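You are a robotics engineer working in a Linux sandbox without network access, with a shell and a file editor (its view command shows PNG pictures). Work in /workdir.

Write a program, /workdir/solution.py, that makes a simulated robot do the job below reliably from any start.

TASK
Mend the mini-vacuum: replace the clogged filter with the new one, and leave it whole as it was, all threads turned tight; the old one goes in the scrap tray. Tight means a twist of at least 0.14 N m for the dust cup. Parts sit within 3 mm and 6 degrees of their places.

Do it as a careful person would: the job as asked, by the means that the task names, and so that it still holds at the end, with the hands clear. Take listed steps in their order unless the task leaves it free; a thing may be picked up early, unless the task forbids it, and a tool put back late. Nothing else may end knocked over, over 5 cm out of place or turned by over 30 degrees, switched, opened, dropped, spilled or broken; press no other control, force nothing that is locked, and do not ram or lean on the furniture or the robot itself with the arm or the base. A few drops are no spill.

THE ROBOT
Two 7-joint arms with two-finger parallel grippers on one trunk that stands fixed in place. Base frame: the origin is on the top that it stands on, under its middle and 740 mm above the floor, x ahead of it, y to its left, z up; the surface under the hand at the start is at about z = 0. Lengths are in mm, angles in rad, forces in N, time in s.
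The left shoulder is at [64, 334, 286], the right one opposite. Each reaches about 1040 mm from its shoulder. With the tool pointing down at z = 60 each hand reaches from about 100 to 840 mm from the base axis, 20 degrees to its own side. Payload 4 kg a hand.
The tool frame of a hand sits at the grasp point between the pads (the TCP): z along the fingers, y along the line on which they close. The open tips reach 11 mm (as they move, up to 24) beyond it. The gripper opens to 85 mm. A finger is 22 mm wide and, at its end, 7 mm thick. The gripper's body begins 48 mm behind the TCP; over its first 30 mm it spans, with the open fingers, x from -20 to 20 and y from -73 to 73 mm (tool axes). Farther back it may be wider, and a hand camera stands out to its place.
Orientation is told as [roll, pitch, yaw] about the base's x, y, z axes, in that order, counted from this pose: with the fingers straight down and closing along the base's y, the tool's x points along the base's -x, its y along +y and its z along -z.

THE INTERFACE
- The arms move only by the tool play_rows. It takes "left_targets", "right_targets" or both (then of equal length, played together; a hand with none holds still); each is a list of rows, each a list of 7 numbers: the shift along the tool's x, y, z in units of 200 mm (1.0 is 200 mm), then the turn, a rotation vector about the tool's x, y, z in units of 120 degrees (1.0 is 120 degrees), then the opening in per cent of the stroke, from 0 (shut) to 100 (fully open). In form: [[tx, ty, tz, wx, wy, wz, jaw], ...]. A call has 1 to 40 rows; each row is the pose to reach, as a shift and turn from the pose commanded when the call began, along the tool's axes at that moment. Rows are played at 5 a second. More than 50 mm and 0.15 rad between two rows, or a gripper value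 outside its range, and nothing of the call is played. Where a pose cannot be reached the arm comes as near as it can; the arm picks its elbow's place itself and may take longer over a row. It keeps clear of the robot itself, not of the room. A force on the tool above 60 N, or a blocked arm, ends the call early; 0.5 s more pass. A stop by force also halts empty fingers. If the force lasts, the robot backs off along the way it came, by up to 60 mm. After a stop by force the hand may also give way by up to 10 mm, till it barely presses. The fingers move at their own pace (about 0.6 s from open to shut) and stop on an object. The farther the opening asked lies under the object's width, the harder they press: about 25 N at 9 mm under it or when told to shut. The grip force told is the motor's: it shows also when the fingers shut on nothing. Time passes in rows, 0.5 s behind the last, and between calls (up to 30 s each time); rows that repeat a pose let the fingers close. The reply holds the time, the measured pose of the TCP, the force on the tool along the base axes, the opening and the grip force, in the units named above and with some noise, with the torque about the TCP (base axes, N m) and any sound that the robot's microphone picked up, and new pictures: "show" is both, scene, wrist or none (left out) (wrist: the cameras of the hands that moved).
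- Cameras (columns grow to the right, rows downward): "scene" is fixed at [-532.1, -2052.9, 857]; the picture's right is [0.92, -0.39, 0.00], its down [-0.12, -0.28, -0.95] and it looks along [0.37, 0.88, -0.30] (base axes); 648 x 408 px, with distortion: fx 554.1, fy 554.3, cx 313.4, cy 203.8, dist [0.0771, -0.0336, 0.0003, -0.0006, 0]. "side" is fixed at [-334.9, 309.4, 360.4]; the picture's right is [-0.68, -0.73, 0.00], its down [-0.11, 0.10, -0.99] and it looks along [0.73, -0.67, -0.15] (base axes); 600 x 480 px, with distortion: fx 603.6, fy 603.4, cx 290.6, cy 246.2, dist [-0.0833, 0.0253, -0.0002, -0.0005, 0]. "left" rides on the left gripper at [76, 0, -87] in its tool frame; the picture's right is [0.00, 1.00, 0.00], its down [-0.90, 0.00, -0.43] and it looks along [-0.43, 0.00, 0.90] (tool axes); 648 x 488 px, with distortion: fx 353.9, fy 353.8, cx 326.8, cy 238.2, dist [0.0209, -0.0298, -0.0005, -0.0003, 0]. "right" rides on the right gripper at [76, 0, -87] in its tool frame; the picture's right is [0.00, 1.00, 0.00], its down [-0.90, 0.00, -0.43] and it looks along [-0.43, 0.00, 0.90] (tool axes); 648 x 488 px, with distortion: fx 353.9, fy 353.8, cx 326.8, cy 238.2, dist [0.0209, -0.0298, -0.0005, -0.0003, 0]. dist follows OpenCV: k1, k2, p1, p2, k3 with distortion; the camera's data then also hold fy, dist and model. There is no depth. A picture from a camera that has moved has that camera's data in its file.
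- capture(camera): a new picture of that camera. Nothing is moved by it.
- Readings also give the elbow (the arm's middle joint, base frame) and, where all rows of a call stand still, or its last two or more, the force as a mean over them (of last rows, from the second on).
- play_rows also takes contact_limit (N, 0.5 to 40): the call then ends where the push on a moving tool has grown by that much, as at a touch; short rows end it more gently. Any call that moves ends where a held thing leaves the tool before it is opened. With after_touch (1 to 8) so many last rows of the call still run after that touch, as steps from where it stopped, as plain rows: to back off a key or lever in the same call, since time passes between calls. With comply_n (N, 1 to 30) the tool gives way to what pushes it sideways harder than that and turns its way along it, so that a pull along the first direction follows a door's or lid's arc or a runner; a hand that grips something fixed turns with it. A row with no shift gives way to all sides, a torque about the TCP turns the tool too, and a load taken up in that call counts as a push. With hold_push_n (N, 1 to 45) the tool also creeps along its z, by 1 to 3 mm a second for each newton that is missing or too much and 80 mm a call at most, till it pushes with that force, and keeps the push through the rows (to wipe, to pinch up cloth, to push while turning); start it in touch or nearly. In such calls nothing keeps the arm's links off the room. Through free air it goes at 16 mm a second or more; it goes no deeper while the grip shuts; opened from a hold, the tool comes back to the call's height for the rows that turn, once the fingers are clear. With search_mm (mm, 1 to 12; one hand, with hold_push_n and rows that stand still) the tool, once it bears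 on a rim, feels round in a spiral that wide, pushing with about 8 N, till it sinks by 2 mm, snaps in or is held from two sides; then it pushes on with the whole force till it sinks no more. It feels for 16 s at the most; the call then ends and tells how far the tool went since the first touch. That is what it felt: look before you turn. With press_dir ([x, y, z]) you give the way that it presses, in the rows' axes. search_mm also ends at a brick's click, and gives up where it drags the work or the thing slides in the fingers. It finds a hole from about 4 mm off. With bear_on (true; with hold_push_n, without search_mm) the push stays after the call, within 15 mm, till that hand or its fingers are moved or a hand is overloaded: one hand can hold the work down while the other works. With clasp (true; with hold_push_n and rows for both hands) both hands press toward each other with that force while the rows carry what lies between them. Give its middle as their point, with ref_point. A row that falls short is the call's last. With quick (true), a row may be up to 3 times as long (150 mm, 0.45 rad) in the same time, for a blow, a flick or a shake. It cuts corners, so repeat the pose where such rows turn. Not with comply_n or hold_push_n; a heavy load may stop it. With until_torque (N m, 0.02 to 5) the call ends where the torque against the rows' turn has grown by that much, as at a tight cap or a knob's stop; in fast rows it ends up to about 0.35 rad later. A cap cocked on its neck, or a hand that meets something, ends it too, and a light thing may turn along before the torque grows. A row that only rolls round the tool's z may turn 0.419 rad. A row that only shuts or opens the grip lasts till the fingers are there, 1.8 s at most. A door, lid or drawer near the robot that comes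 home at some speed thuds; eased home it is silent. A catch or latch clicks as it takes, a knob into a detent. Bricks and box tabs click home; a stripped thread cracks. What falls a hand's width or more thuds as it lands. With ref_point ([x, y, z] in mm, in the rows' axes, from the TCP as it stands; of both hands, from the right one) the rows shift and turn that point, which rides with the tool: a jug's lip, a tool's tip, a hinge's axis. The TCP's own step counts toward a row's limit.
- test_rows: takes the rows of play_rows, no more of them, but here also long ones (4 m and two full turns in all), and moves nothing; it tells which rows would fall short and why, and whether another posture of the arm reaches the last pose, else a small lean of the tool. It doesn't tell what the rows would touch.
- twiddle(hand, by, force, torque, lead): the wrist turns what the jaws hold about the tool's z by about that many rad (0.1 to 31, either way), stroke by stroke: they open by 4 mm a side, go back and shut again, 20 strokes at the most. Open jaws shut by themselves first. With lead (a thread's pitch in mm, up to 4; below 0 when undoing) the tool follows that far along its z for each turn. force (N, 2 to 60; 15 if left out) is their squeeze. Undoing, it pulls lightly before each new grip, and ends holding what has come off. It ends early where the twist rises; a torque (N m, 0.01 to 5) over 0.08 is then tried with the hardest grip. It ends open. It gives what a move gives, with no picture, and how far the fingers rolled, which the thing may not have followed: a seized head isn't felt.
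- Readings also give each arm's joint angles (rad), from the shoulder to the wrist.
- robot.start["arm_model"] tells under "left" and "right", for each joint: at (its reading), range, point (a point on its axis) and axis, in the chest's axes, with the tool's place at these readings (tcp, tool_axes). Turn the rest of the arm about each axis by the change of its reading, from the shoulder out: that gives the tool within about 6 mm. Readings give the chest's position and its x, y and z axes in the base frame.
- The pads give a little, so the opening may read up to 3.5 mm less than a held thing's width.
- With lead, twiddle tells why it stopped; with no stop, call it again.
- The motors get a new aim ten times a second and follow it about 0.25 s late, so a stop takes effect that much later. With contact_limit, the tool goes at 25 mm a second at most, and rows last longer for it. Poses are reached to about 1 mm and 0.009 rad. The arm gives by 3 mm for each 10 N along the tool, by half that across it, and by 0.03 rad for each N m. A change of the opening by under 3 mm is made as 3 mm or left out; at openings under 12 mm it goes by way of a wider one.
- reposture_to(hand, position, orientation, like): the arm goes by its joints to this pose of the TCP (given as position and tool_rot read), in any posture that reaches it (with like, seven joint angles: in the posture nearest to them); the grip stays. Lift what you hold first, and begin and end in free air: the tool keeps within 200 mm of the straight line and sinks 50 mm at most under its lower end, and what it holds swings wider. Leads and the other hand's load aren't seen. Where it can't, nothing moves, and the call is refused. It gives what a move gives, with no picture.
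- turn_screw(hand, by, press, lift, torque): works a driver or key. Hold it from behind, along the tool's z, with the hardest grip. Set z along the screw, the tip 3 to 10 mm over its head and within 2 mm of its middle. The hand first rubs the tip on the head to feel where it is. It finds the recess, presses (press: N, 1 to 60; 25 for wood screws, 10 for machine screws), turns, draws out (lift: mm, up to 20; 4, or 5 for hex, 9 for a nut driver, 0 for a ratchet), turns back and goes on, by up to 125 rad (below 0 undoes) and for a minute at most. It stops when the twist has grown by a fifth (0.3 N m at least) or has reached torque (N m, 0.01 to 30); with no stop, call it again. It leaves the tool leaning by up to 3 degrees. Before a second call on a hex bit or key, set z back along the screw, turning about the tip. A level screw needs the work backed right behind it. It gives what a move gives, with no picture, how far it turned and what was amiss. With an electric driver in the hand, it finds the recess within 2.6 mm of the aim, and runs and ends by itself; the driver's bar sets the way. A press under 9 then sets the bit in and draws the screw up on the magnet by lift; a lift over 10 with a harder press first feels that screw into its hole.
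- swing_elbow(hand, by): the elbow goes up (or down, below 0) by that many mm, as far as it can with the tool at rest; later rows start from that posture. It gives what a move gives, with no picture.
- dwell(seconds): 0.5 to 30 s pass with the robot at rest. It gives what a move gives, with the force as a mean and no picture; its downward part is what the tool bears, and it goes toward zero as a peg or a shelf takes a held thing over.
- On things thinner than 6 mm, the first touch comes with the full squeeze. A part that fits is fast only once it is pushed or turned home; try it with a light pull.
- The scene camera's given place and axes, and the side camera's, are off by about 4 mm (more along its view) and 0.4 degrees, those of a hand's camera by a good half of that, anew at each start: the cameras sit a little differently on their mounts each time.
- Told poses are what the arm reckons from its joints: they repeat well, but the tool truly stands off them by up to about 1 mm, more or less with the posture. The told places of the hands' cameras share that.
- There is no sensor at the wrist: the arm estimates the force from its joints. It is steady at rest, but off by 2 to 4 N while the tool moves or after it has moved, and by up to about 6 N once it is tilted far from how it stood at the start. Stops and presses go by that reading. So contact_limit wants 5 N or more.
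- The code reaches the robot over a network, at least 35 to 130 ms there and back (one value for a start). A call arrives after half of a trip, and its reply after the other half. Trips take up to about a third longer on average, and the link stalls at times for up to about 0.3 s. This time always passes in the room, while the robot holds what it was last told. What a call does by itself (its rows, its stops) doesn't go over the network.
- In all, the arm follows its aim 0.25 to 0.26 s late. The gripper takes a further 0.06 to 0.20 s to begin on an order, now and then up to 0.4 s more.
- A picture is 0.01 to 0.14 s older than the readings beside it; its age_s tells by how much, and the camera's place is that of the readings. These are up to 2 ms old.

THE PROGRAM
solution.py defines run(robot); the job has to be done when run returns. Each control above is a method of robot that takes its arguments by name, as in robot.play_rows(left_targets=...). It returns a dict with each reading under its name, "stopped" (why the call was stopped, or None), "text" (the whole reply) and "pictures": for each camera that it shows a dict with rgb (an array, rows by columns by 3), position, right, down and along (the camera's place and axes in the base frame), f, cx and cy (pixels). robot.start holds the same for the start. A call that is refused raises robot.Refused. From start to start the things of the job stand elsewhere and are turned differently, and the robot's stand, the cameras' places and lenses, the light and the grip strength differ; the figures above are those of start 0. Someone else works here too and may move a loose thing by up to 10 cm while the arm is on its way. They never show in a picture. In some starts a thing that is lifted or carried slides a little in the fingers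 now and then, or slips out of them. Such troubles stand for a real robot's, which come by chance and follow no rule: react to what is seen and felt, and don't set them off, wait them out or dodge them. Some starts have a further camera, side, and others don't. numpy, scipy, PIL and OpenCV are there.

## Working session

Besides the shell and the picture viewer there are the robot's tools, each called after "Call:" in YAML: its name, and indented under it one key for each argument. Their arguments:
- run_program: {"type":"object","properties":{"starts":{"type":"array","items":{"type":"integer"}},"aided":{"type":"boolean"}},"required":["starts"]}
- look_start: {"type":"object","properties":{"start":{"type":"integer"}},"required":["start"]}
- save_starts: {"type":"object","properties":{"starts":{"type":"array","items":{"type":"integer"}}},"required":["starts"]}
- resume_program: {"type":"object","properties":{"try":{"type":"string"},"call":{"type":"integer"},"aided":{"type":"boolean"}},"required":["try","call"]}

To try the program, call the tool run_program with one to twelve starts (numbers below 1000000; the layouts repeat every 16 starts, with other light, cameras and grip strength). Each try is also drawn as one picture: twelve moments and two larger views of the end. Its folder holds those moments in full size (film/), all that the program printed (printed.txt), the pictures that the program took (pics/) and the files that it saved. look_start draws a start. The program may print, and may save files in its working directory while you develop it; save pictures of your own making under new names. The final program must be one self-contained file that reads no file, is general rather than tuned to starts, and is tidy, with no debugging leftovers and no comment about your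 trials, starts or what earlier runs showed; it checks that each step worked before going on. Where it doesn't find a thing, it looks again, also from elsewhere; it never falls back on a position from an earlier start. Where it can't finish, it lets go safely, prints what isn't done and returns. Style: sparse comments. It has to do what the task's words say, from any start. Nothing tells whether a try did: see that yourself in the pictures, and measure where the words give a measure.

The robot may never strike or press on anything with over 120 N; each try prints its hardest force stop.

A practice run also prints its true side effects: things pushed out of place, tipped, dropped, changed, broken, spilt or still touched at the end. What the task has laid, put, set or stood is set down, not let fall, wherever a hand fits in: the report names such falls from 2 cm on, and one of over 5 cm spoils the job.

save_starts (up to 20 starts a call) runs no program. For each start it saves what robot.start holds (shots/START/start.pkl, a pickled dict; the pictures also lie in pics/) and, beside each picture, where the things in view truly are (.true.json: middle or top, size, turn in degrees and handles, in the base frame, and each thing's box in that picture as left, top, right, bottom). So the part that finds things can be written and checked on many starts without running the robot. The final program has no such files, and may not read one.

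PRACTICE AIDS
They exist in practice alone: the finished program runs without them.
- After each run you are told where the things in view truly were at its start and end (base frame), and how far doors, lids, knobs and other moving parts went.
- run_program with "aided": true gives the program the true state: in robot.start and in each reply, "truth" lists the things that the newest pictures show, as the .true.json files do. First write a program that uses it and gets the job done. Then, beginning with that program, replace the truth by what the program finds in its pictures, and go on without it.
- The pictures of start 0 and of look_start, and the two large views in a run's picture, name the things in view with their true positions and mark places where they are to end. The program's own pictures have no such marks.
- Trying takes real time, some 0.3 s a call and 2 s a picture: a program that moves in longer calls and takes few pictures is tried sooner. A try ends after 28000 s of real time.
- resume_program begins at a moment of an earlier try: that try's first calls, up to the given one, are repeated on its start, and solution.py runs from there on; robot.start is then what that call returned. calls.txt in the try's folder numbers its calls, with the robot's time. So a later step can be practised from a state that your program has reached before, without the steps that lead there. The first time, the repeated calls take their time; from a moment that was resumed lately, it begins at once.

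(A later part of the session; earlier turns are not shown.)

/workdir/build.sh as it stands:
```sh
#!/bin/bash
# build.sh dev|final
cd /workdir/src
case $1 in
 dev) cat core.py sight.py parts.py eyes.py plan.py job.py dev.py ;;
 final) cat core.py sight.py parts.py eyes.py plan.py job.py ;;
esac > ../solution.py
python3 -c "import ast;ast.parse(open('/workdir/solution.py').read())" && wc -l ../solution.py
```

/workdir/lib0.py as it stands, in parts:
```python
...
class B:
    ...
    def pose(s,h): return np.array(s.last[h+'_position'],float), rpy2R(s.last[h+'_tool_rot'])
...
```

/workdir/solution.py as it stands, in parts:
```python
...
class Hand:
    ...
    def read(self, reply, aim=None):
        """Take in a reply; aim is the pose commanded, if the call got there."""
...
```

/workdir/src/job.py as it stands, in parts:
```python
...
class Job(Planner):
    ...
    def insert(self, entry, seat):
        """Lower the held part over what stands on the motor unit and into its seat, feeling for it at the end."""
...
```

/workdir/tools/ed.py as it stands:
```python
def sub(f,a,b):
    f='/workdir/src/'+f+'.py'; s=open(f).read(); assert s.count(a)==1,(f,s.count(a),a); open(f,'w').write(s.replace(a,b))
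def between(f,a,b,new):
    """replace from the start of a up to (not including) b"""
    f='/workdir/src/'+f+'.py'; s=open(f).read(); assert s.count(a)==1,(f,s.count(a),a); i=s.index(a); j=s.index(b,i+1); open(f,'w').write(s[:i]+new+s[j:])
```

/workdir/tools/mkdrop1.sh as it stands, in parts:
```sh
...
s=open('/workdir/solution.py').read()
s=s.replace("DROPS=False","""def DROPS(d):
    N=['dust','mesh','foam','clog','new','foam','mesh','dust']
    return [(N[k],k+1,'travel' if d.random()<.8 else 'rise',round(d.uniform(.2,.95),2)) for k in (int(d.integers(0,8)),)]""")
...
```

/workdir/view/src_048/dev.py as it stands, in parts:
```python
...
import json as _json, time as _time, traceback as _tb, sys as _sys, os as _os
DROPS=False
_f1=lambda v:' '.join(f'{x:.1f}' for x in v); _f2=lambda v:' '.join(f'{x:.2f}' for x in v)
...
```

Call:
run_program:
  starts: [500,501,502,503,504,505,506,507,508,509,510,511]

```text
start 500: the program ran to its end; ended at 438 s after 250 calls; force stops 0; side effects: none; picture: runs/049_start500/film.png
truly, at the start (base frame, mm): vacuum motor unit middle [280.0, -200.0, 69.0], turned -90.0 degrees; new filter middle [184.0, -147.0, 30.0], turned 19.0 degrees; dust cup middle [280.0, -200.0, 168.0], turned -90.0 degrees; crevice nozzle middle [280.0, -200.0, 227.0], turned -90.0 degrees; scrap top [229.0, -332.0, 4.0], turned -114.0 degrees; blue spray head middle [360.0, 9.0, 56.0], turned -90.0 degrees; green spray head middle [435.0, 9.0, 56.0], turned -90.0 degrees; yellow spray head middle [285.0, 9.0, 56.0], turned -90.0 degrees; vacuum leaflet middle [585.0, -197.0, 133.0], turned -93.0 degrees; peg board middle [360.0, 5.0, 26.0], turned -90.0 degrees; mophead leaflet middle [389.0, -660.0, 133.0], turned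 -90.0 degrees; dosing cup middle [205.0, -5.0, 28.0], turned -90.0 degrees; swivel post middle [170.0, -450.0, 28.0], turned 0.0 degrees
truly, at the end (base frame, mm): vacuum motor unit middle [280.0, -201.0, 69.0], turned -89.0 degrees; new filter middle [281.0, -201.0, 140.0], turned -46.0 degrees; dust cup middle [280.0, -201.0, 168.0], turned -89.0 degrees; crevice nozzle middle [280.0, -201.0, 227.0], turned -89.0 degrees; clogged filter middle [230.0, -331.0, 34.0], turned -144.0 degrees; scrap top [229.0, -332.0, 4.0], turned -114.0 degrees; yellow spray head middle [285.0, 9.0, 56.0], turned -90.0 degrees; sprayer leaflet middle [619.0, 250.0, 133.0], turned -90.0 degrees; dosing cup middle [205.0, -5.0, 28.0], turned -90.0 degrees; blue spray head middle [360.0, 9.0, 56.0], turned -90.0 degrees; scrap tray middle [229.0, -332.0, 15.0], turned -114.0 degrees; green spray head middle [435.0, 9.0, 56.0], turned -90.0 degrees; green screw collar middle [205.0, 70.0, 18.0], turned -90.0 degrees; peg board middle [360.0, 5.0, 26.0], turned -90.0 degrees
Trying again: the foam sleeve is not where it was.
Done: the new filter is in, the dust cup is tight and the old filter is in the scrap tray.

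start 501: the program ran to its end; ended at 437 s after 231 calls; force stops 0; side effects: none; picture: runs/049_start501/film.png
truly, at the start (base frame, mm): vacuum motor unit middle [280.0, -200.0, 69.0], turned -90.0 degrees; new filter middle [165.0, -236.0, 30.0], turned -57.0 degrees; dust cup middle [280.0, -200.0, 168.0], turned -90.0 degrees; crevice nozzle middle [280.0, -200.0, 227.0], turned -90.0 degrees; scrap top [377.0, -364.0, 4.0], turned -87.0 degrees; blue spray head middle [360.0, 9.0, 56.0], turned -90.0 degrees; green spray head middle [435.0, 9.0, 56.0], turned -90.0 degrees; yellow spray head middle [285.0, 9.0, 56.0], turned -90.0 degrees; mophead leaflet middle [389.0, -660.0, 133.0], turned -90.0 degrees; peg board middle [360.0, 5.0, 26.0], turned -90.0 degrees; scrap tray middle [377.0, -364.0, 15.0], turned -87.0 degrees; swivel post middle [170.0, -450.0, 28.0], turned 0.0 degrees
truly, at the end (base frame, mm): vacuum motor unit middle [280.0, -201.0, 69.0], turned -85.0 degrees; new filter middle [279.0, -201.0, 140.0], turned -116.0 degrees; dust cup middle [280.0, -201.0, 168.0], turned -90.0 degrees; crevice nozzle middle [280.0, -201.0, 227.0], turned -90.0 degrees; clogged filter middle [378.0, -364.0, 34.0], turned -90.0 degrees; scrap top [377.0, -364.0, 4.0], turned -87.0 degrees; sprayer leaflet middle [619.0, 250.0, 133.0], turned -90.0 degrees; yellow spray head middle [285.0, 9.0, 56.0], turned -90.0 degrees; dosing cup middle [205.0, -5.0, 28.0], turned -90.0 degrees; blue spray head middle [360.0, 9.0, 56.0], turned -90.0 degrees; green spray head middle [435.0, 9.0, 56.0], turned -90.0 degrees; green screw collar middle [205.0, 70.0, 18.0], turned -90.0 degrees; peg board middle [360.0, 5.0, 26.0],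 turned -90.0 degrees
Done: the new filter is in, the dust cup is tight and the old filter is in the scrap tray.

start 502: the program ran to its end; ended at 432 s after 231 calls; force stops 0; side effects: none; picture: runs/049_start502/film.png
truly, at the start (base frame, mm): vacuum motor unit middle [330.0, -200.0, 69.0], turned -90.0 degrees; new filter middle [188.0, -392.0, 30.0], turned 53.0 degrees; dust cup middle [330.0, -200.0, 168.0], turned -90.0 degrees; crevice nozzle middle [330.0, -200.0, 227.0], turned -90.0 degrees; scrap top [331.0, -357.0, 4.0], turned -95.0 degrees; yellow spray head middle [335.0, 9.0, 56.0], turned -90.0 degrees; blue spray head middle [410.0, 9.0, 56.0], turned -90.0 degrees; green spray head middle [485.0, 9.0, 56.0], turned -90.0 degrees; mophead leaflet middle [439.0, -660.0, 133.0], turned -90.0 degrees; swivel post middle [220.0, -450.0, 28.0], turned 0.0 degrees; scrap tray middle [331.0, -357.0, 15.0], turned -95.0 degrees; dosing cup middle [255.0, -5.0, 28.0], turned -90.0 degrees; peg board middle [410.0, 5.0, 26.0], turned -90.0 degrees
truly, at the end (base frame, mm): vacuum motor unit middle [330.0, -199.0, 69.0], turned -89.0 degrees; new filter middle [330.0, -199.0, 140.0], turned 164.0 degrees; dust cup middle [330.0, -199.0, 168.0], turned -89.0 degrees; crevice nozzle middle [330.0, -199.0, 227.0], turned -89.0 degrees; clogged filter middle [331.0, -358.0, 34.0], turned -153.0 degrees; scrap top [331.0, -357.0, 4.0], turned -95.0 degrees; yellow spray head middle [335.0, 9.0, 56.0], turned -90.0 degrees; sprayer leaflet middle [669.0, 250.0, 133.0], turned -90.0 degrees; dosing cup middle [255.0, -5.0, 28.0], turned -90.0 degrees; blue spray head middle [410.0, 9.0, 56.0], turned -90.0 degrees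; green spray head middle [485.0, 9.0, 56.0], turned -90.0 degrees; scrap tray middle [331.0, -357.0, 15.0], turned -95.0 degrees; green screw collar middle [255.0, 70.0, 18.0], turned -90.0 degrees; peg board middle [410.0, 5.0, 26.0], turned -90.0 degrees
Done: the new filter is in, the dust cup is tight and the old filter is in the scrap tray.

start 503: the program ran to its end; ended at 432 s after 235 calls; force stops 0; side effects: none; picture: runs/049_start503/film.png
truly, at the start (base frame, mm): vacuum motor unit middle [280.0, -300.0, 69.0], turned -90.0 degrees; new filter middle [140.0, -341.0, 30.0], turned -48.0 degrees; dust cup middle [280.0, -300.0, 168.0], turned -90.0 degrees; crevice nozzle middle [280.0, -300.0, 227.0], turned -90.0 degrees; scrap top [269.0, -428.0, 4.0], turned 15.0 degrees; vacuum leaflet middle [609.0, -313.0, 133.0], turned -90.0 degrees; blue spray head middle [360.0, -91.0, 56.0], turned -90.0 degrees; green spray head middle [435.0, -91.0, 56.0], turned -90.0 degrees; yellow spray head middle [285.0, -91.0, 56.0], turned -90.0 degrees; mophead leaflet middle [389.0, -760.0, 133.0], turned -90.0 degrees; scrap tray middle [269.0, -428.0, 15.0], turned 15.0 degrees; peg board middle [360.0, -95.0, 26.0], turned -90.0 degrees
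truly, at the end (base frame, mm): vacuum motor unit middle [280.0, -301.0, 69.0], turned -89.0 degrees; new filter middle [280.0, -302.0, 140.0], turned -23.0 degrees; dust cup middle [280.0, -301.0, 168.0], turned -88.0 degrees; crevice nozzle middle [280.0, -301.0, 227.0], turned -88.0 degrees; clogged filter middle [269.0, -429.0, 34.0], turned -150.0 degrees; scrap top [269.0, -428.0, 4.0], turned 15.0 degrees; yellow spray head middle [285.0, -91.0, 56.0], turned -90.0 degrees; sprayer leaflet middle [619.0, 150.0, 133.0], turned -90.0 degrees; blue spray head middle [360.0, -91.0, 56.0], turned -90.0 degrees; dosing cup middle [205.0, -105.0, 28.0], turned -90.0 degrees; green spray head middle [435.0, -91.0, 56.0], turned -90.0 degrees; scrap tray middle [269.0, -428.0, 15.0], turned 15.0 degrees; green screw collar middle [205.0, -30.0, 18.0], turned -90.0 degrees; peg board middle [360.0, -95.0, 26.0], turned -90.0 degrees; yellow bottle middle [450.0, 360.0, 61.0], turned -90.0 degrees
Done: the new filter is in, the dust cup is tight and the old filter is in the scrap tray.

start 504: the program ran to its end; ended at 414 s after 228 calls; force stops 0; side effects: none; picture: runs/049_start504/film.png
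truly, at the start (base frame, mm): vacuum motor unit middle [230.0, -200.0, 69.0], turned -90.0 degrees; new filter middle [335.0, -217.0, 30.0], turned 131.0 degrees; dust cup middle [230.0, -200.0, 168.0], turned -90.0 degrees; crevice nozzle middle [230.0, -200.0, 227.0], turned -90.0 degrees; scrap top [249.0, -347.0, 4.0], turned -158.0 degrees; mophead leaflet middle [339.0, -660.0, 133.0], turned -90.0 degrees; green spray head middle [385.0, 9.0, 56.0], turned -90.0 degrees; blue spray head middle [310.0, 9.0, 56.0], turned -90.0 degrees; yellow spray head middle [235.0, 9.0, 56.0], turned -90.0 degrees; vacuum leaflet middle [561.0, -213.0, 133.0], turned -90.0 degrees; scrap tray middle [249.0, -347.0, 15.0], turned -158.0 degrees; peg board middle [310.0, 5.0, 26.0], turned -90.0 degrees
truly, at the end (base frame, mm): vacuum motor unit middle [230.0, -199.0, 69.0], turned -89.0 degrees; new filter middle [230.0, -199.0, 140.0], turned 157.0 degrees; dust cup middle [230.0, -199.0, 168.0], turned -92.0 degrees; crevice nozzle middle [230.0, -199.0, 227.0], turned -92.0 degrees; clogged filter middle [250.0, -344.0, 34.0], turned -102.0 degrees; scrap top [249.0, -347.0, 4.0], turned -158.0 degrees; sprayer leaflet middle [569.0, 250.0, 133.0], turned -90.0 degrees; yellow spray head middle [235.0, 9.0, 56.0], turned -90.0 degrees; dosing cup middle [155.0, -5.0, 28.0], turned -90.0 degrees; blue spray head middle [310.0, 9.0, 56.0], turned -90.0 degrees; scrap tray middle [249.0, -347.0, 15.0], turned -158.0 degrees; green spray head middle [385.0, 9.0, 56.0], turned -90.0 degrees; green screw collar middle [155.0, 70.0, 18.0], turned -90.0 degrees; peg board middle [310.0, 5.0, 26.0], turned -90.0 degrees; swivel post middle [120.0, -450.0, 28.0], turned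 0.0 degrees
Done: the new filter is in, the dust cup is tight and the old filter is in the scrap tray.

start 505: the program ran to its end; ended at 439 s after 234 calls; force stops 0; side effects: none; picture: runs/049_start505/film.png
truly, at the start (base frame, mm): vacuum motor unit middle [230.0, -200.0, 69.0], turned -90.0 degrees; new filter middle [309.0, -181.0, 30.0], turned -3.0 degrees; dust cup middle [230.0, -200.0, 168.0], turned -90.0 degrees; crevice nozzle middle [230.0, -200.0, 227.0], turned -90.0 degrees; scrap top [278.0, -351.0, 4.0], turned -124.0 degrees; light switch rocker middle [685.0, -650.0, 453.0], turned to 7.0 degrees (shut -7.0, open 7.0); green spray head middle [385.0, 9.0, 56.0], turned -90.0 degrees; blue spray head middle [310.0, 9.0, 56.0], turned -90.0 degrees; yellow spray head middle [235.0, 9.0, 56.0], turned -90.0 degrees; mophead leaflet middle [339.0, -660.0, 133.0], turned -90.0 degrees; vacuum leaflet middle [546.0, -222.0, 133.0], turned -91.0 degrees; peg board middle [310.0, 5.0, 26.0], turned -90.0 degrees; scrap tray middle [278.0, -351.0, 15.0], turned -124.0 degrees; dosing cup middle [155.0, -5.0, 28.0], turned -90.0 degrees
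truly, at the end (base frame, mm): vacuum motor unit middle [230.0, -200.0, 69.0], turned -90.0 degrees; new filter middle [229.0, -200.0, 140.0], turned -20.0 degrees; dust cup middle [230.0, -200.0, 168.0], turned -89.0 degrees; crevice nozzle middle [230.0, -200.0, 227.0], turned -89.0 degrees; clogged filter middle [278.0, -349.0, 34.0], turned -138.0 degrees; scrap top [278.0, -351.0, 4.0], turned -124.0 degrees; sprayer leaflet middle [569.0, 250.0, 133.0], turned -90.0 degrees; yellow spray head middle [235.0, 9.0, 56.0], turned -90.0 degrees; dosing cup middle [155.0, -5.0, 28.0], turned -90.0 degrees; blue spray head middle [310.0, 9.0, 56.0], turned -90.0 degrees; scrap tray middle [278.0, -351.0, 15.0], turned -124.0 degrees; green spray head middle [385.0, 9.0, 56.0], turned -90.0 degrees; green screw collar middle [155.0, 70.0, 18.0], turned -90.0 degrees; peg board middle [310.0, 5.0, 26.0], turned -90.0 degrees
truly, parts that move: light switch rocker turns from -7 (shut) to 7 (open) degrees: 7 at the start, 7 to 7 on the way, 7 at the end
Done: the new filter is in, the dust cup is tight and the old filter is in the scrap tray.

start 506: the program ran to its end; ended at 413 s after 228 calls; force stops 0; side effects: none; picture: runs/049_start506/film.png
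truly, at the start (base frame, mm): vacuum motor unit middle [330.0, -300.0, 69.0], turned -90.0 degrees; new filter middle [331.0, -404.0, 30.0], turned 163.0 degrees; dust cup middle [330.0, -300.0, 168.0], turned -90.0 degrees; crevice nozzle middle [330.0, -300.0, 227.0], turned -90.0 degrees; scrap top [183.0, -433.0, 4.0], turned -106.0 degrees; green spray head middle [485.0, -91.0, 56.0], turned -90.0 degrees; blue spray head middle [410.0, -91.0, 56.0], turned -90.0 degrees; yellow spray head middle [335.0, -91.0, 56.0], turned -90.0 degrees; peg board middle [410.0, -95.0, 26.0], turned -90.0 degrees; dosing cup middle [255.0, -105.0, 28.0], turned -90.0 degrees; green screw collar middle [255.0, -30.0, 18.0], turned -90.0 degrees; yellow screw collar middle [255.0, 40.0, 18.0], turned -90.0 degrees; vacuum leaflet middle [649.0, -313.0, 133.0], turned -96.0 degrees; sprayer leaflet middle [669.0, 150.0, 133.0], turned -90.0 degrees; swivel post middle [220.0, -550.0, 28.0], turned 0.0 degrees; mophead leaflet middle [439.0, -760.0, 133.0], turned -90.0 degrees
truly, at the end (base frame, mm): vacuum motor unit middle [330.0, -299.0, 69.0], turned -90.0 degrees; new filter middle [331.0, -299.0, 140.0], turned -138.0 degrees; dust cup middle [330.0, -299.0, 168.0], turned -90.0 degrees; crevice nozzle middle [330.0, -299.0, 227.0], turned -90.0 degrees; clogged filter middle [185.0, -432.0, 34.0], turned -133.0 degrees; scrap top [183.0, -433.0, 4.0], turned -106.0 degrees; yellow spray head middle [335.0, -91.0, 56.0], turned -90.0 degrees; blue spray head middle [410.0, -91.0, 56.0], turned -90.0 degrees; dosing cup middle [255.0, -105.0, 28.0], turned -90.0 degrees; sprayer leaflet middle [669.0, 150.0, 133.0], turned -90.0 degrees; green spray head middle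 [485.0, -91.0, 56.0], turned -90.0 degrees; green screw collar middle [255.0, -30.0, 18.0], turned -90.0 degrees; peg board middle [410.0, -95.0, 26.0], turned -90.0 degrees; scrap tray middle [183.0, -433.0, 15.0], turned -106.0 degrees; yellow bottle middle [500.0, 360.0, 61.0], turned -90.0 degrees; green bottle middle [420.0, 360.0, 61.0], turned -90.0 degrees
Done: the new filter is in, the dust cup is tight and the old filter is in the scrap tray.

start 507: the program ran to its end; ended at 491 s after 263 calls; force stops 0; side effects: none; picture: runs/049_start507/film.png
truly, at the start (base frame, mm): vacuum motor unit middle [330.0, -250.0, 69.0], turned -90.0 degrees; new filter middle [172.0, -246.0, 30.0], turned 139.0 degrees; dust cup middle [330.0, -250.0, 168.0], turned -90.0 degrees; crevice nozzle middle [330.0, -250.0, 227.0], turned -90.0 degrees; scrap top [283.0, -381.0, 4.0], turned -100.0 degrees; mophead leaflet middle [439.0, -710.0, 133.0], turned -90.0 degrees; blue spray head middle [410.0, -41.0, 56.0], turned -90.0 degrees; swivel post middle [220.0, -500.0, 28.0], turned 0.0 degrees; yellow spray head middle [335.0, -41.0, 56.0], turned -90.0 degrees; green spray head middle [485.0, -41.0, 56.0], turned -90.0 degrees; scrap tray middle [283.0, -381.0, 15.0], turned -100.0 degrees; cloth gripper middle [140.0, -500.0, 8.0], turned -90.0 degrees; mop frame middle [190.0, -695.0, 24.0], turned -90.0 degrees; dosing cup middle [255.0, -55.0, 28.0], turned -90.0 degrees; peg board middle [410.0, -45.0, 26.0], turned -90.0 degrees
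truly, at the end (base frame, mm): vacuum motor unit middle [329.0, -250.0, 69.0], turned -87.0 degrees; new filter middle [329.0, -249.0, 140.0], turned 116.0 degrees; dust cup middle [329.0, -250.0, 168.0], turned 64.0 degrees; crevice nozzle middle [329.0, -250.0, 227.0], turned 64.0 degrees; clogged filter middle [284.0, -379.0, 34.0], turned -117.0 degrees; scrap top [283.0, -381.0, 4.0], turned -100.0 degrees; yellow spray head middle [335.0, -41.0, 56.0], turned -90.0 degrees; sprayer leaflet middle [669.0, 200.0, 133.0], turned -90.0 degrees; blue spray head middle [410.0, -41.0, 56.0], turned -90.0 degrees; dosing cup middle [255.0, -55.0, 28.0], turned -90.0 degrees; scrap tray middle [283.0, -381.0, 15.0], turned -100.0 degrees; green spray head middle [485.0, -41.0, 56.0], turned -90.0 degrees; green screw collar middle [255.0, 20.0, 18.0], turned -90.0 degrees; peg board middle [410.0, -45.0, 26.0], turned -90.0 degrees; yellow bottle middle [500.0, 410.0, 61.0], turned -90.0 degrees
Trying again: the dust cup slipped out of the fingers.
Done: the new filter is in, the dust cup is tight and the old filter is in the scrap tray.

start 508: the program ran to its end; ended at 431 s after 229 calls; force stops 0; side effects: none; picture: runs/049_start508/film.png
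truly, at the start (base frame, mm): vacuum motor unit middle [330.0, -200.0, 69.0], turned -90.0 degrees; new filter middle [189.0, -360.0, 30.0], turned -156.0 degrees; dust cup middle [330.0, -200.0, 168.0], turned -90.0 degrees; crevice nozzle middle [330.0, -200.0, 227.0], turned -90.0 degrees; scrap top [299.0, -335.0, 4.0], turned -98.0 degrees; blue spray head middle [410.0, 9.0, 56.0], turned -90.0 degrees; mophead leaflet middle [439.0, -660.0, 133.0], turned -90.0 degrees; yellow spray head middle [335.0, 9.0, 56.0], turned -90.0 degrees; green spray head middle [485.0, 9.0, 56.0], turned -90.0 degrees; light switch rocker middle [785.0, -650.0, 453.0], turned to 7.0 degrees (shut -7.0, open 7.0); swivel post middle [220.0, -450.0, 28.0], turned 0.0 degrees; dosing cup middle [255.0, -5.0, 28.0], turned -90.0 degrees; peg board middle [410.0, 5.0, 26.0], turned -90.0 degrees; scrap tray middle [299.0, -335.0, 15.0], turned -98.0 degrees
truly, at the end (base frame, mm): vacuum motor unit middle [330.0, -199.0, 69.0], turned -92.0 degrees; new filter middle [330.0, -199.0, 140.0], turned -123.0 degrees; dust cup middle [330.0, -199.0, 168.0], turned -91.0 degrees; crevice nozzle middle [330.0, -200.0, 227.0], turned -91.0 degrees; clogged filter middle [314.0, -337.0, 34.0], turned -120.0 degrees; scrap top [299.0, -335.0, 4.0], turned -98.0 degrees; yellow spray head middle [335.0, 9.0, 56.0], turned -90.0 degrees; sprayer leaflet middle [669.0, 250.0, 133.0], turned -90.0 degrees; blue spray head middle [410.0, 9.0, 56.0], turned -90.0 degrees; dosing cup middle [255.0, -5.0, 28.0], turned -90.0 degrees; scrap tray middle [299.0, -335.0, 15.0], turned -98.0 degrees; green spray head middle [485.0, 9.0, 56.0], turned -90.0 degrees; green screw collar middle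 [255.0, 70.0, 18.0], turned -90.0 degrees; peg board middle [410.0, 5.0, 26.0], turned -90.0 degrees
truly, parts that move: light switch rocker turns from -7 (shut) to 7 (open) degrees: 7 at the start, 7 to 7 on the way, 7 at the end
Done: the new filter is in, the dust cup is tight and the old filter is in the scrap tray.

start 509: the program ran to its end; ended at 422 s after 234 calls; force stops 0; side effects: none; picture: runs/049_start509/film.png
truly, at the start (base frame, mm): vacuum motor unit middle [280.0, -250.0, 69.0], turned -90.0 degrees; new filter middle [340.0, -195.0, 30.0], turned -22.0 degrees; dust cup middle [280.0, -250.0, 168.0], turned -90.0 degrees; crevice nozzle middle [280.0, -250.0, 227.0], turned -90.0 degrees; scrap top [411.0, -343.0, 4.0], turned -88.0 degrees; green spray head middle [435.0, -41.0, 56.0], turned -90.0 degrees; blue spray head middle [360.0, -41.0, 56.0], turned -90.0 degrees; yellow spray head middle [285.0, -41.0, 56.0], turned -90.0 degrees; mophead leaflet middle [389.0, -710.0, 133.0], turned -90.0 degrees; peg board middle [360.0, -45.0, 26.0], turned -90.0 degrees; vacuum leaflet middle [597.0, -267.0, 133.0], turned -89.0 degrees; light switch rocker middle [735.0, -700.0, 453.0], turned to 7.0 degrees (shut -7.0, open 7.0); scrap tray middle [411.0, -343.0, 15.0], turned -88.0 degrees; sprayer leaflet middle [619.0, 200.0, 133.0], turned -90.0 degrees; swivel post middle [170.0, -500.0, 28.0], turned 0.0 degrees; dosing cup middle [205.0, -55.0, 28.0], turned -90.0 degrees
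truly, at the end (base frame, mm): vacuum motor unit middle [281.0, -249.0, 69.0], turned -90.0 degrees; new filter middle [281.0, -249.0, 140.0], turned -11.0 degrees; dust cup middle [281.0, -249.0, 168.0], turned -91.0 degrees; crevice nozzle middle [281.0, -249.0, 227.0], turned -91.0 degrees; clogged filter middle [410.0, -343.0, 34.0], turned -107.0 degrees; scrap top [411.0, -343.0, 4.0], turned -88.0 degrees; yellow spray head middle [285.0, -41.0, 56.0], turned -90.0 degrees; sprayer leaflet middle [619.0, 200.0, 133.0], turned -90.0 degrees; blue spray head middle [360.0, -41.0, 56.0], turned -90.0 degrees; dosing cup middle [205.0, -55.0, 28.0], turned -90.0 degrees; green spray head middle [435.0, -41.0, 56.0], turned -90.0 degrees; green screw collar middle [205.0, 20.0, 18.0], turned -90.0 degrees; peg board middle [360.0, -45.0, 26.0], turned -90.0 degrees; scrap tray middle [411.0, -343.0, 15.0], turned -88.0 degrees
truly, parts that move: light switch rocker turns from -7 (shut) to 7 (open) degrees: 7 at the start, 7 to 7 on the way, 7 at the end
Done: the new filter is in, the dust cup is tight and the old filter is in the scrap tray.

start 510: the program ran to its end; ended at 428 s after 229 calls; force stops 0; side effects: none; picture: runs/049_start510/film.png
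truly, at the start (base frame, mm): vacuum motor unit middle [230.0, -200.0, 69.0], turned -90.0 degrees; new filter middle [102.0, -176.0, 30.0], turned -139.0 degrees; dust cup middle [230.0, -200.0, 168.0], turned -90.0 degrees; crevice nozzle middle [230.0, -200.0, 227.0], turned -90.0 degrees; scrap top [254.0, -326.0, 4.0], turned 166.0 degrees; green spray head middle [385.0, 9.0, 56.0], turned -90.0 degrees; blue spray head middle [310.0, 9.0, 56.0], turned -90.0 degrees; light switch rocker middle [685.0, -650.0, 453.0], turned to 7.0 degrees (shut -7.0, open 7.0); yellow spray head middle [235.0, 9.0, 56.0], turned -90.0 degrees; vacuum leaflet middle [558.0, -307.0, 133.0], turned -93.0 degrees; mophead leaflet middle [339.0, -660.0, 133.0], turned -90.0 degrees; peg board middle [310.0, 5.0, 26.0], turned -90.0 degrees
truly, at the end (base frame, mm): vacuum motor unit middle [230.0, -200.0, 69.0], turned -89.0 degrees; new filter middle [230.0, -200.0, 140.0], turned -175.0 degrees; dust cup middle [230.0, -200.0, 168.0], turned -89.0 degrees; crevice nozzle middle [230.0, -200.0, 227.0], turned -89.0 degrees; clogged filter middle [255.0, -325.0, 34.0], turned -78.0 degrees; scrap top [254.0, -326.0, 4.0], turned 166.0 degrees; sprayer leaflet middle [569.0, 250.0, 133.0], turned -90.0 degrees; yellow spray head middle [235.0, 9.0, 56.0], turned -90.0 degrees; dosing cup middle [155.0, -5.0, 28.0], turned -90.0 degrees; blue spray head middle [310.0, 9.0, 56.0], turned -90.0 degrees; scrap tray middle [254.0, -326.0, 15.0], turned 166.0 degrees; green spray head middle [385.0, 9.0, 56.0], turned -90.0 degrees; green screw collar middle [155.0, 70.0, 18.0], turned -90.0 degrees; peg board middle [310.0, 5.0, 26.0], turned -90.0 degrees; swivel post middle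 [120.0, -450.0, 28.0], turned 0.0 degrees
truly, parts that move: light switch rocker turns from -7 (shut) to 7 (open) degrees: 7 at the start, 7 to 7 on the way, 7 at the end
Done: the new filter is in, the dust cup is tight and the old filter is in the scrap tray.

start 511: the program ran to its end; ended at 413 s after 229 calls; force stops 0; side effects: none; picture: runs/049_start511/film.png
truly, at the start (base frame, mm): vacuum motor unit middle [280.0, -200.0, 69.0], turned -90.0 degrees; new filter middle [159.0, -286.0, 30.0], turned 150.0 degrees; dust cup middle [280.0, -200.0, 168.0], turned -90.0 degrees; crevice nozzle middle [280.0, -200.0, 227.0], turned -90.0 degrees; scrap top [376.0, -353.0, 4.0], turned -67.0 degrees; green spray head middle [435.0, 9.0, 56.0], turned -90.0 degrees; blue spray head middle [360.0, 9.0, 56.0], turned -90.0 degrees; yellow spray head middle [285.0, 9.0, 56.0], turned -90.0 degrees; mophead leaflet middle [389.0, -660.0, 133.0], turned -90.0 degrees; vacuum leaflet middle [608.0, -228.0, 133.0], turned -90.0 degrees; peg board middle [360.0, 5.0, 26.0], turned -90.0 degrees; scrap tray middle [376.0, -353.0, 15.0], turned -67.0 degrees; dosing cup middle [205.0, -5.0, 28.0], turned -90.0 degrees; sprayer leaflet middle [619.0, 250.0, 133.0], turned -90.0 degrees; swivel post middle [170.0, -450.0, 28.0], turned 0.0 degrees; green screw collar middle [205.0, 70.0, 18.0], turned -90.0 degrees
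truly, at the end (base frame, mm): vacuum motor unit middle [279.0, -199.0, 69.0], turned -91.0 degrees; new filter middle [279.0, -199.0, 140.0], turned -175.0 degrees; dust cup middle [279.0, -199.0, 168.0], turned -89.0 degrees; crevice nozzle middle [279.0, -199.0, 227.0], turned -89.0 degrees; clogged filter middle [376.0, -351.0, 34.0], turned -121.0 degrees; scrap top [376.0, -353.0, 4.0], turned -67.0 degrees; yellow spray head middle [285.0, 9.0, 56.0], turned -90.0 degrees; sprayer leaflet middle [619.0, 250.0, 133.0], turned -90.0 degrees; dosing cup middle [205.0, -5.0, 28.0], turned -90.0 degrees; blue spray head middle [360.0, 9.0, 56.0], turned -90.0 degrees; green spray head middle [435.0, 9.0, 56.0], turned -90.0 degrees; green screw collar middle [205.0, 70.0, 18.0], turned -90.0 degrees; peg board middle [360.0, 5.0, 26.0], turned -90.0 degrees; scrap tray middle [376.0, -353.0, 15.0], turned -67.0 degrees
Done: the new filter is in, the dust cup is tight and the old filter is in the scrap tray.
```

```bash
cd /workdir && cp solution.py view/solution_049.py && cp -r src view/src_049; ls runs/049_start507 runs/049_start507/film | head -30
```

```text
runs/049_start507:
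calls.txt
film
film.png
pics
printed.txt
solution.py

runs/049_start507/film:
00_0s.png
01_24s.png
02_48s.png
03_79s.png
04_101s.png
05_145s.png
06_174s.png
07_223s.png
08_265s.png
09_328s.png
10_386s.png
11_491s.png
```

View /workdir/runs/049_start507/film.png

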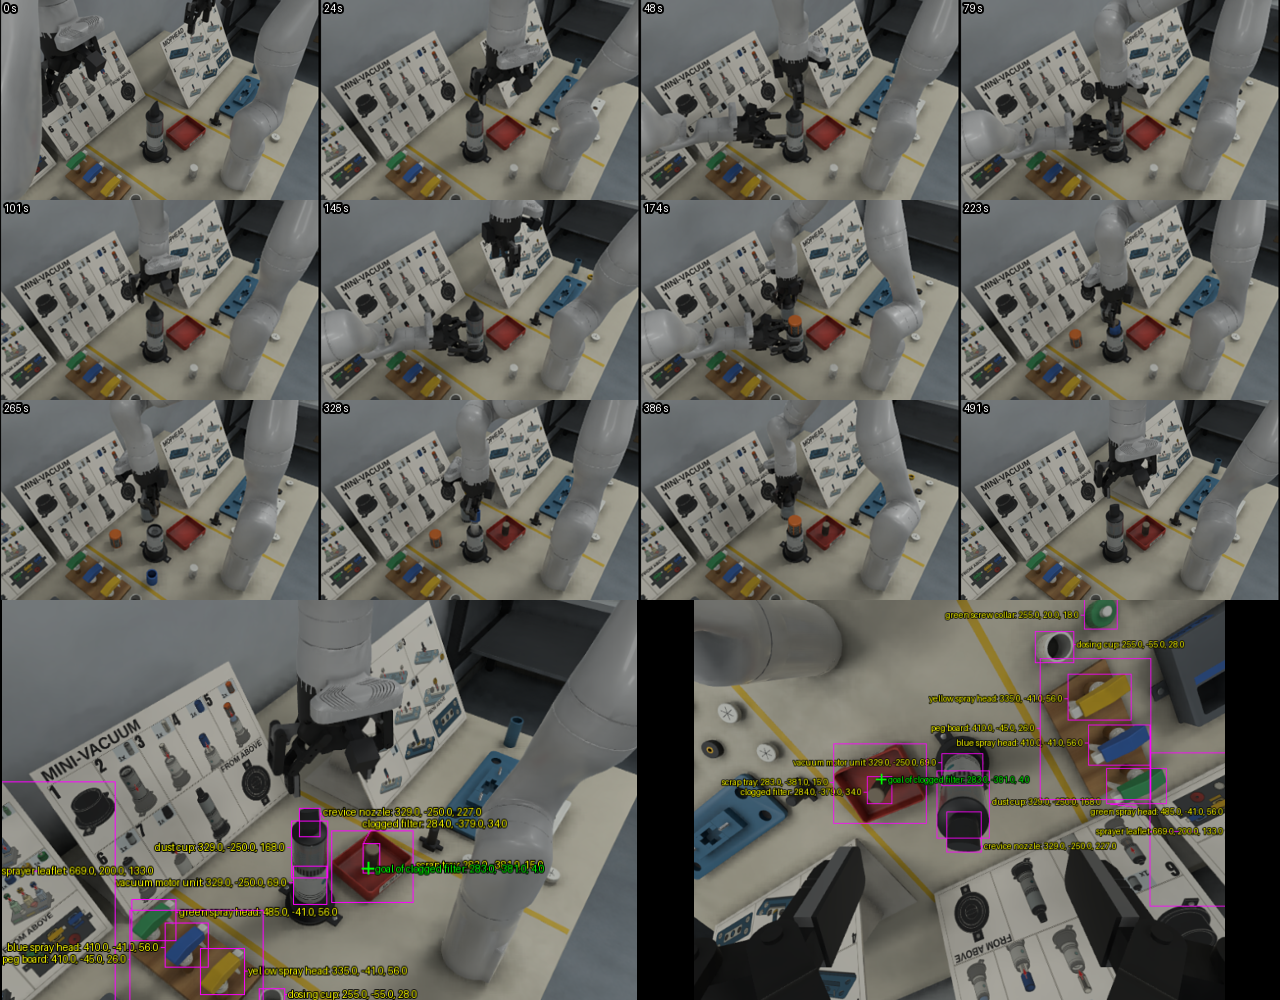

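```bash
cd /workdir && python3 - <<'E'
import sys; sys.path.insert(0,'tools')
from ed import sub
sub('job','''            self.held, part.place, part.foot, part.fallen = None, None, self.right.pose[:3], True
''','''            self.held, part.place, part.foot, part.fallen = None, None, self.right.pose[:3], True
            part.spin += self.right.pose[3]
''')
E
grep -n "" runs/049_start507/calls.txt | sed -n 36,50p | cut -c1-160; cat tools/scene.py | head -50; grep -n "find\|cannot" runs/048_start435/log.txt | cut -c1-170 | head -12; grep -n "find\|cannot" runs/048_start437/log.txt | cut -c1-170 | head -8
```

```text
36:36 69.4 s play_rows
37:37 70.6 s play_rows
38:38 79.0 s play_rows
39:39 80.1 s play_rows
40:40 87.9 s play_rows
41:41 89.1 s play_rows
42:42 90.5 s play_rows
43:43 91.8 s play_rows
44:44 92.8 s play_rows
45:45 94.1 s play_rows
46:46 95.7 s play_rows
47:47 95.8 s test_rows
48:48 100.9 s play_rows
49:49 101.0 s test_rows
50:50 102.6 s play_rows
"""rebuild the planner's state from a dev log up to a line"""
import sys,re,pickle; sys.path.insert(0,'/workdir/tools')
from lab import *
import lab
class Rb:
    class Refused(Exception): pass
    def __init__(s,i): s.start=pickle.load(open(f'/workdir/shots/{i%16}/start.pkl','rb'))
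def state(run,line):
    d='/workdir/runs/'+run; J=Job(Rb(int(run.split('start')[1]))); S,V=views(d); L=open(d+'/log.txt').read().split('\n')[:line]; pic=0
    for l in L:
        m=re.match(r'   calib .* (\S+) (\S+) \S+$',l)
        if m: J.stand=np.array([float(m[1]),float(m[2])])
        m=re.search(r'PIC#(\d+)',l)
        if m: pic=int(m[1])
    for p in J.parts[:4]: p.place,p.foot,p.axis=STAND,np.r_[J.stand,p.seat],UP
    for s in S[:pic+1]:
        for t in s['truth'] or []:
            if t['name']=='scrap': J.tray=np.r_[t['top'][:2],t['yaw']*DEG]
    for l in L:
        m=re.match(r'   (?:locate|find|held) (\w+ \w+) .*?(\w+) at\[([^\]]*)\](?: ax\[([^\]]*)\])?',l)
        if m:
            p=[p for p in J.parts if p.name==m[1]][0]; p.place=None if m[2] in('None','hand') else m[2]; p.foot=np.array(m[3].split(),float); p.axis=unit(np.array(m[4].split(),float)) if m[4] else UP
    J.left.pose=J.left.unwound([530,190,440,160*DEG,HOLD_TILT]); J.eyes.table_views=[V(i) for i in range(4)]; J.eyes.white=white_of(S)
    return J,S,V,pic
def first(run,pat,k=0):
    return [i for i,l in enumerate(open(f'/workdir/runs/{run}/log.txt')) if re.search(pat,l)][k]
25:   find new filter True table at[154.9 -143.7 0.0] err[-0.1 -0.7 0.0] t0
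135:   find clogged filter True stand at[229.5 -199.9 110.0] err[-0.5 0.1 0.0] t0
243:   find mesh shroud True table at[415.8 -248.8 21.5] ax[0.46 0.89 0.00] err[-2.5 -1.1 0.5] t90
244:Trying again: the hand cannot get at the mesh shroud.
260:   find mesh shroud True table at[416.1 -249.1 21.5] ax[0.46 0.89 0.00] err[-2.3 -1.4 0.5] t90
261:Trying again: the hand cannot get at the mesh shroud.
277:   find mesh shroud True table at[416.0 -248.8 21.5] ax[0.47 0.88 0.00] err[-1.9 -1.3 0.5] t90
278:Trying again: the hand cannot get at the mesh shroud.
294:   find mesh shroud True table at[415.7 -248.3 21.5] ax[0.48 0.88 0.00] err[-1.8 -1.0 0.5] t90
295:Trying again: the hand cannot get at the mesh shroud.
311:   find mesh shroud True table at[415.5 -248.6 21.5] ax[0.47 0.88 0.00] err[-2.3 -1.2 0.5] t90
333:    raise Trouble(f"the hand cannot get at the {part.name}")
25:   find new filter True table at[165.9 -236.9 0.0] err[0.9 -0.9 0.0] t0
238:   find dust cup True table at[358.1 -254.6 28.0] ax[-0.95 -0.31 0.00] err[1.6 -0.3 0.0] t90
239:Trying again: the hand cannot get at the dust cup.
254:   find dust cup True table at[357.7 -254.6 28.0] ax[-0.95 -0.31 0.00] err[1.2 -0.2 0.0] t90
255:Trying again: the hand cannot get at the dust cup.
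270:   find dust cup True table at[358.0 -255.1 28.0] ax[-0.95 -0.31 0.00] err[1.4 -0.5 0.0] t90
271:Trying again: the hand cannot get at the dust cup.
286:   find dust cup True table at[358.1 -255.1 28.0] ax[-0.95 -0.31 0.00] err[1.5 -0.5 0.0] t90
```

```bash
cd /workdir && python3 - <<'E'
from PIL import Image
ims=[]
for r in ('048_start435','048_start437'):
    im=Image.open(f'runs/{r}/film.png'); ims.append(im.crop((0,600,1280,1000)))
W=Image.new('RGB',(1280,800)); W.paste(ims[0],(0,0)); W.paste(ims[1],(0,400)); W.save('view/m.png')
E
```

```text
(no output)
```

View /workdir/view/m.png

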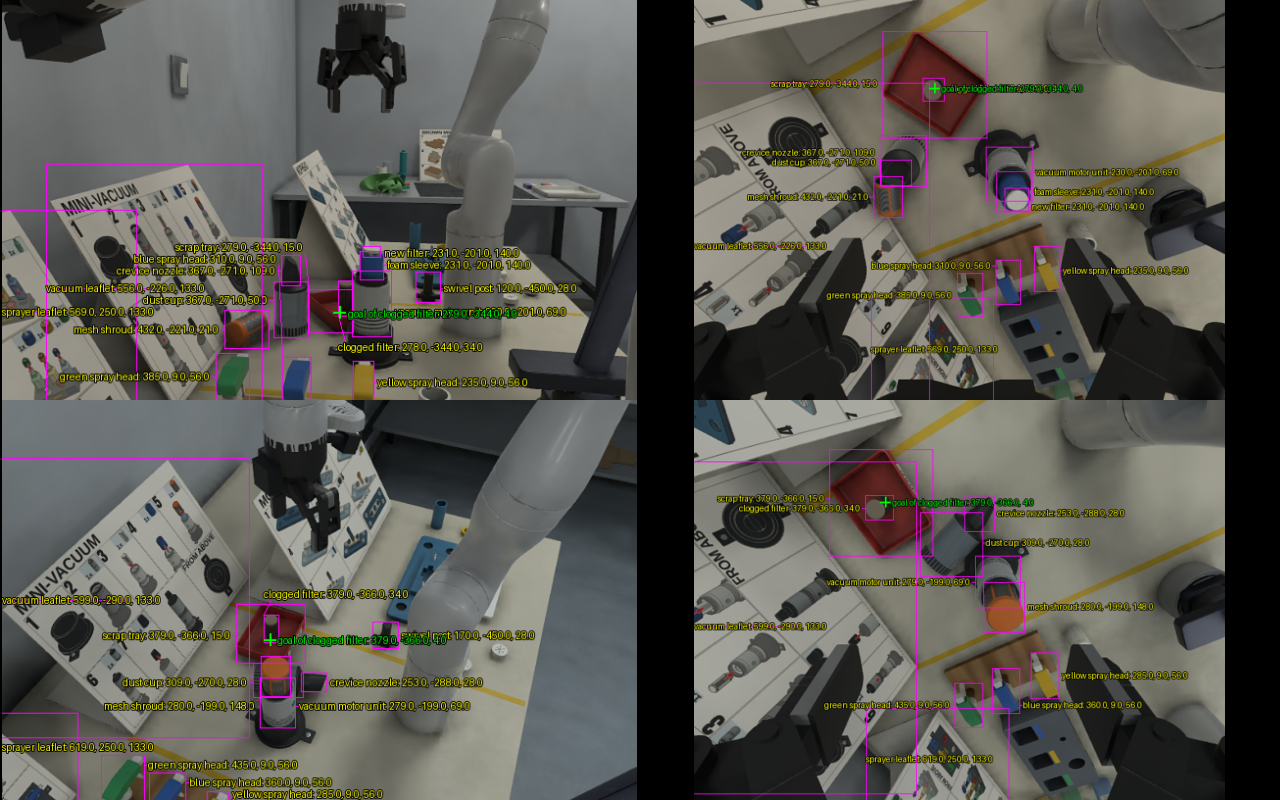

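```bash
cd /workdir && ./build.sh dev && python3 - <<'PY'
s=open('/workdir/solution.py').read()
s=s.replace("DROPS=False","""def DROPS(d):
    return [('clog',4,'travel',round(d.uniform(.6,.98),2))]""")
open('/workdir/solution.py','w').write(s)
PY
```

```text
1801 ../solution.py
```

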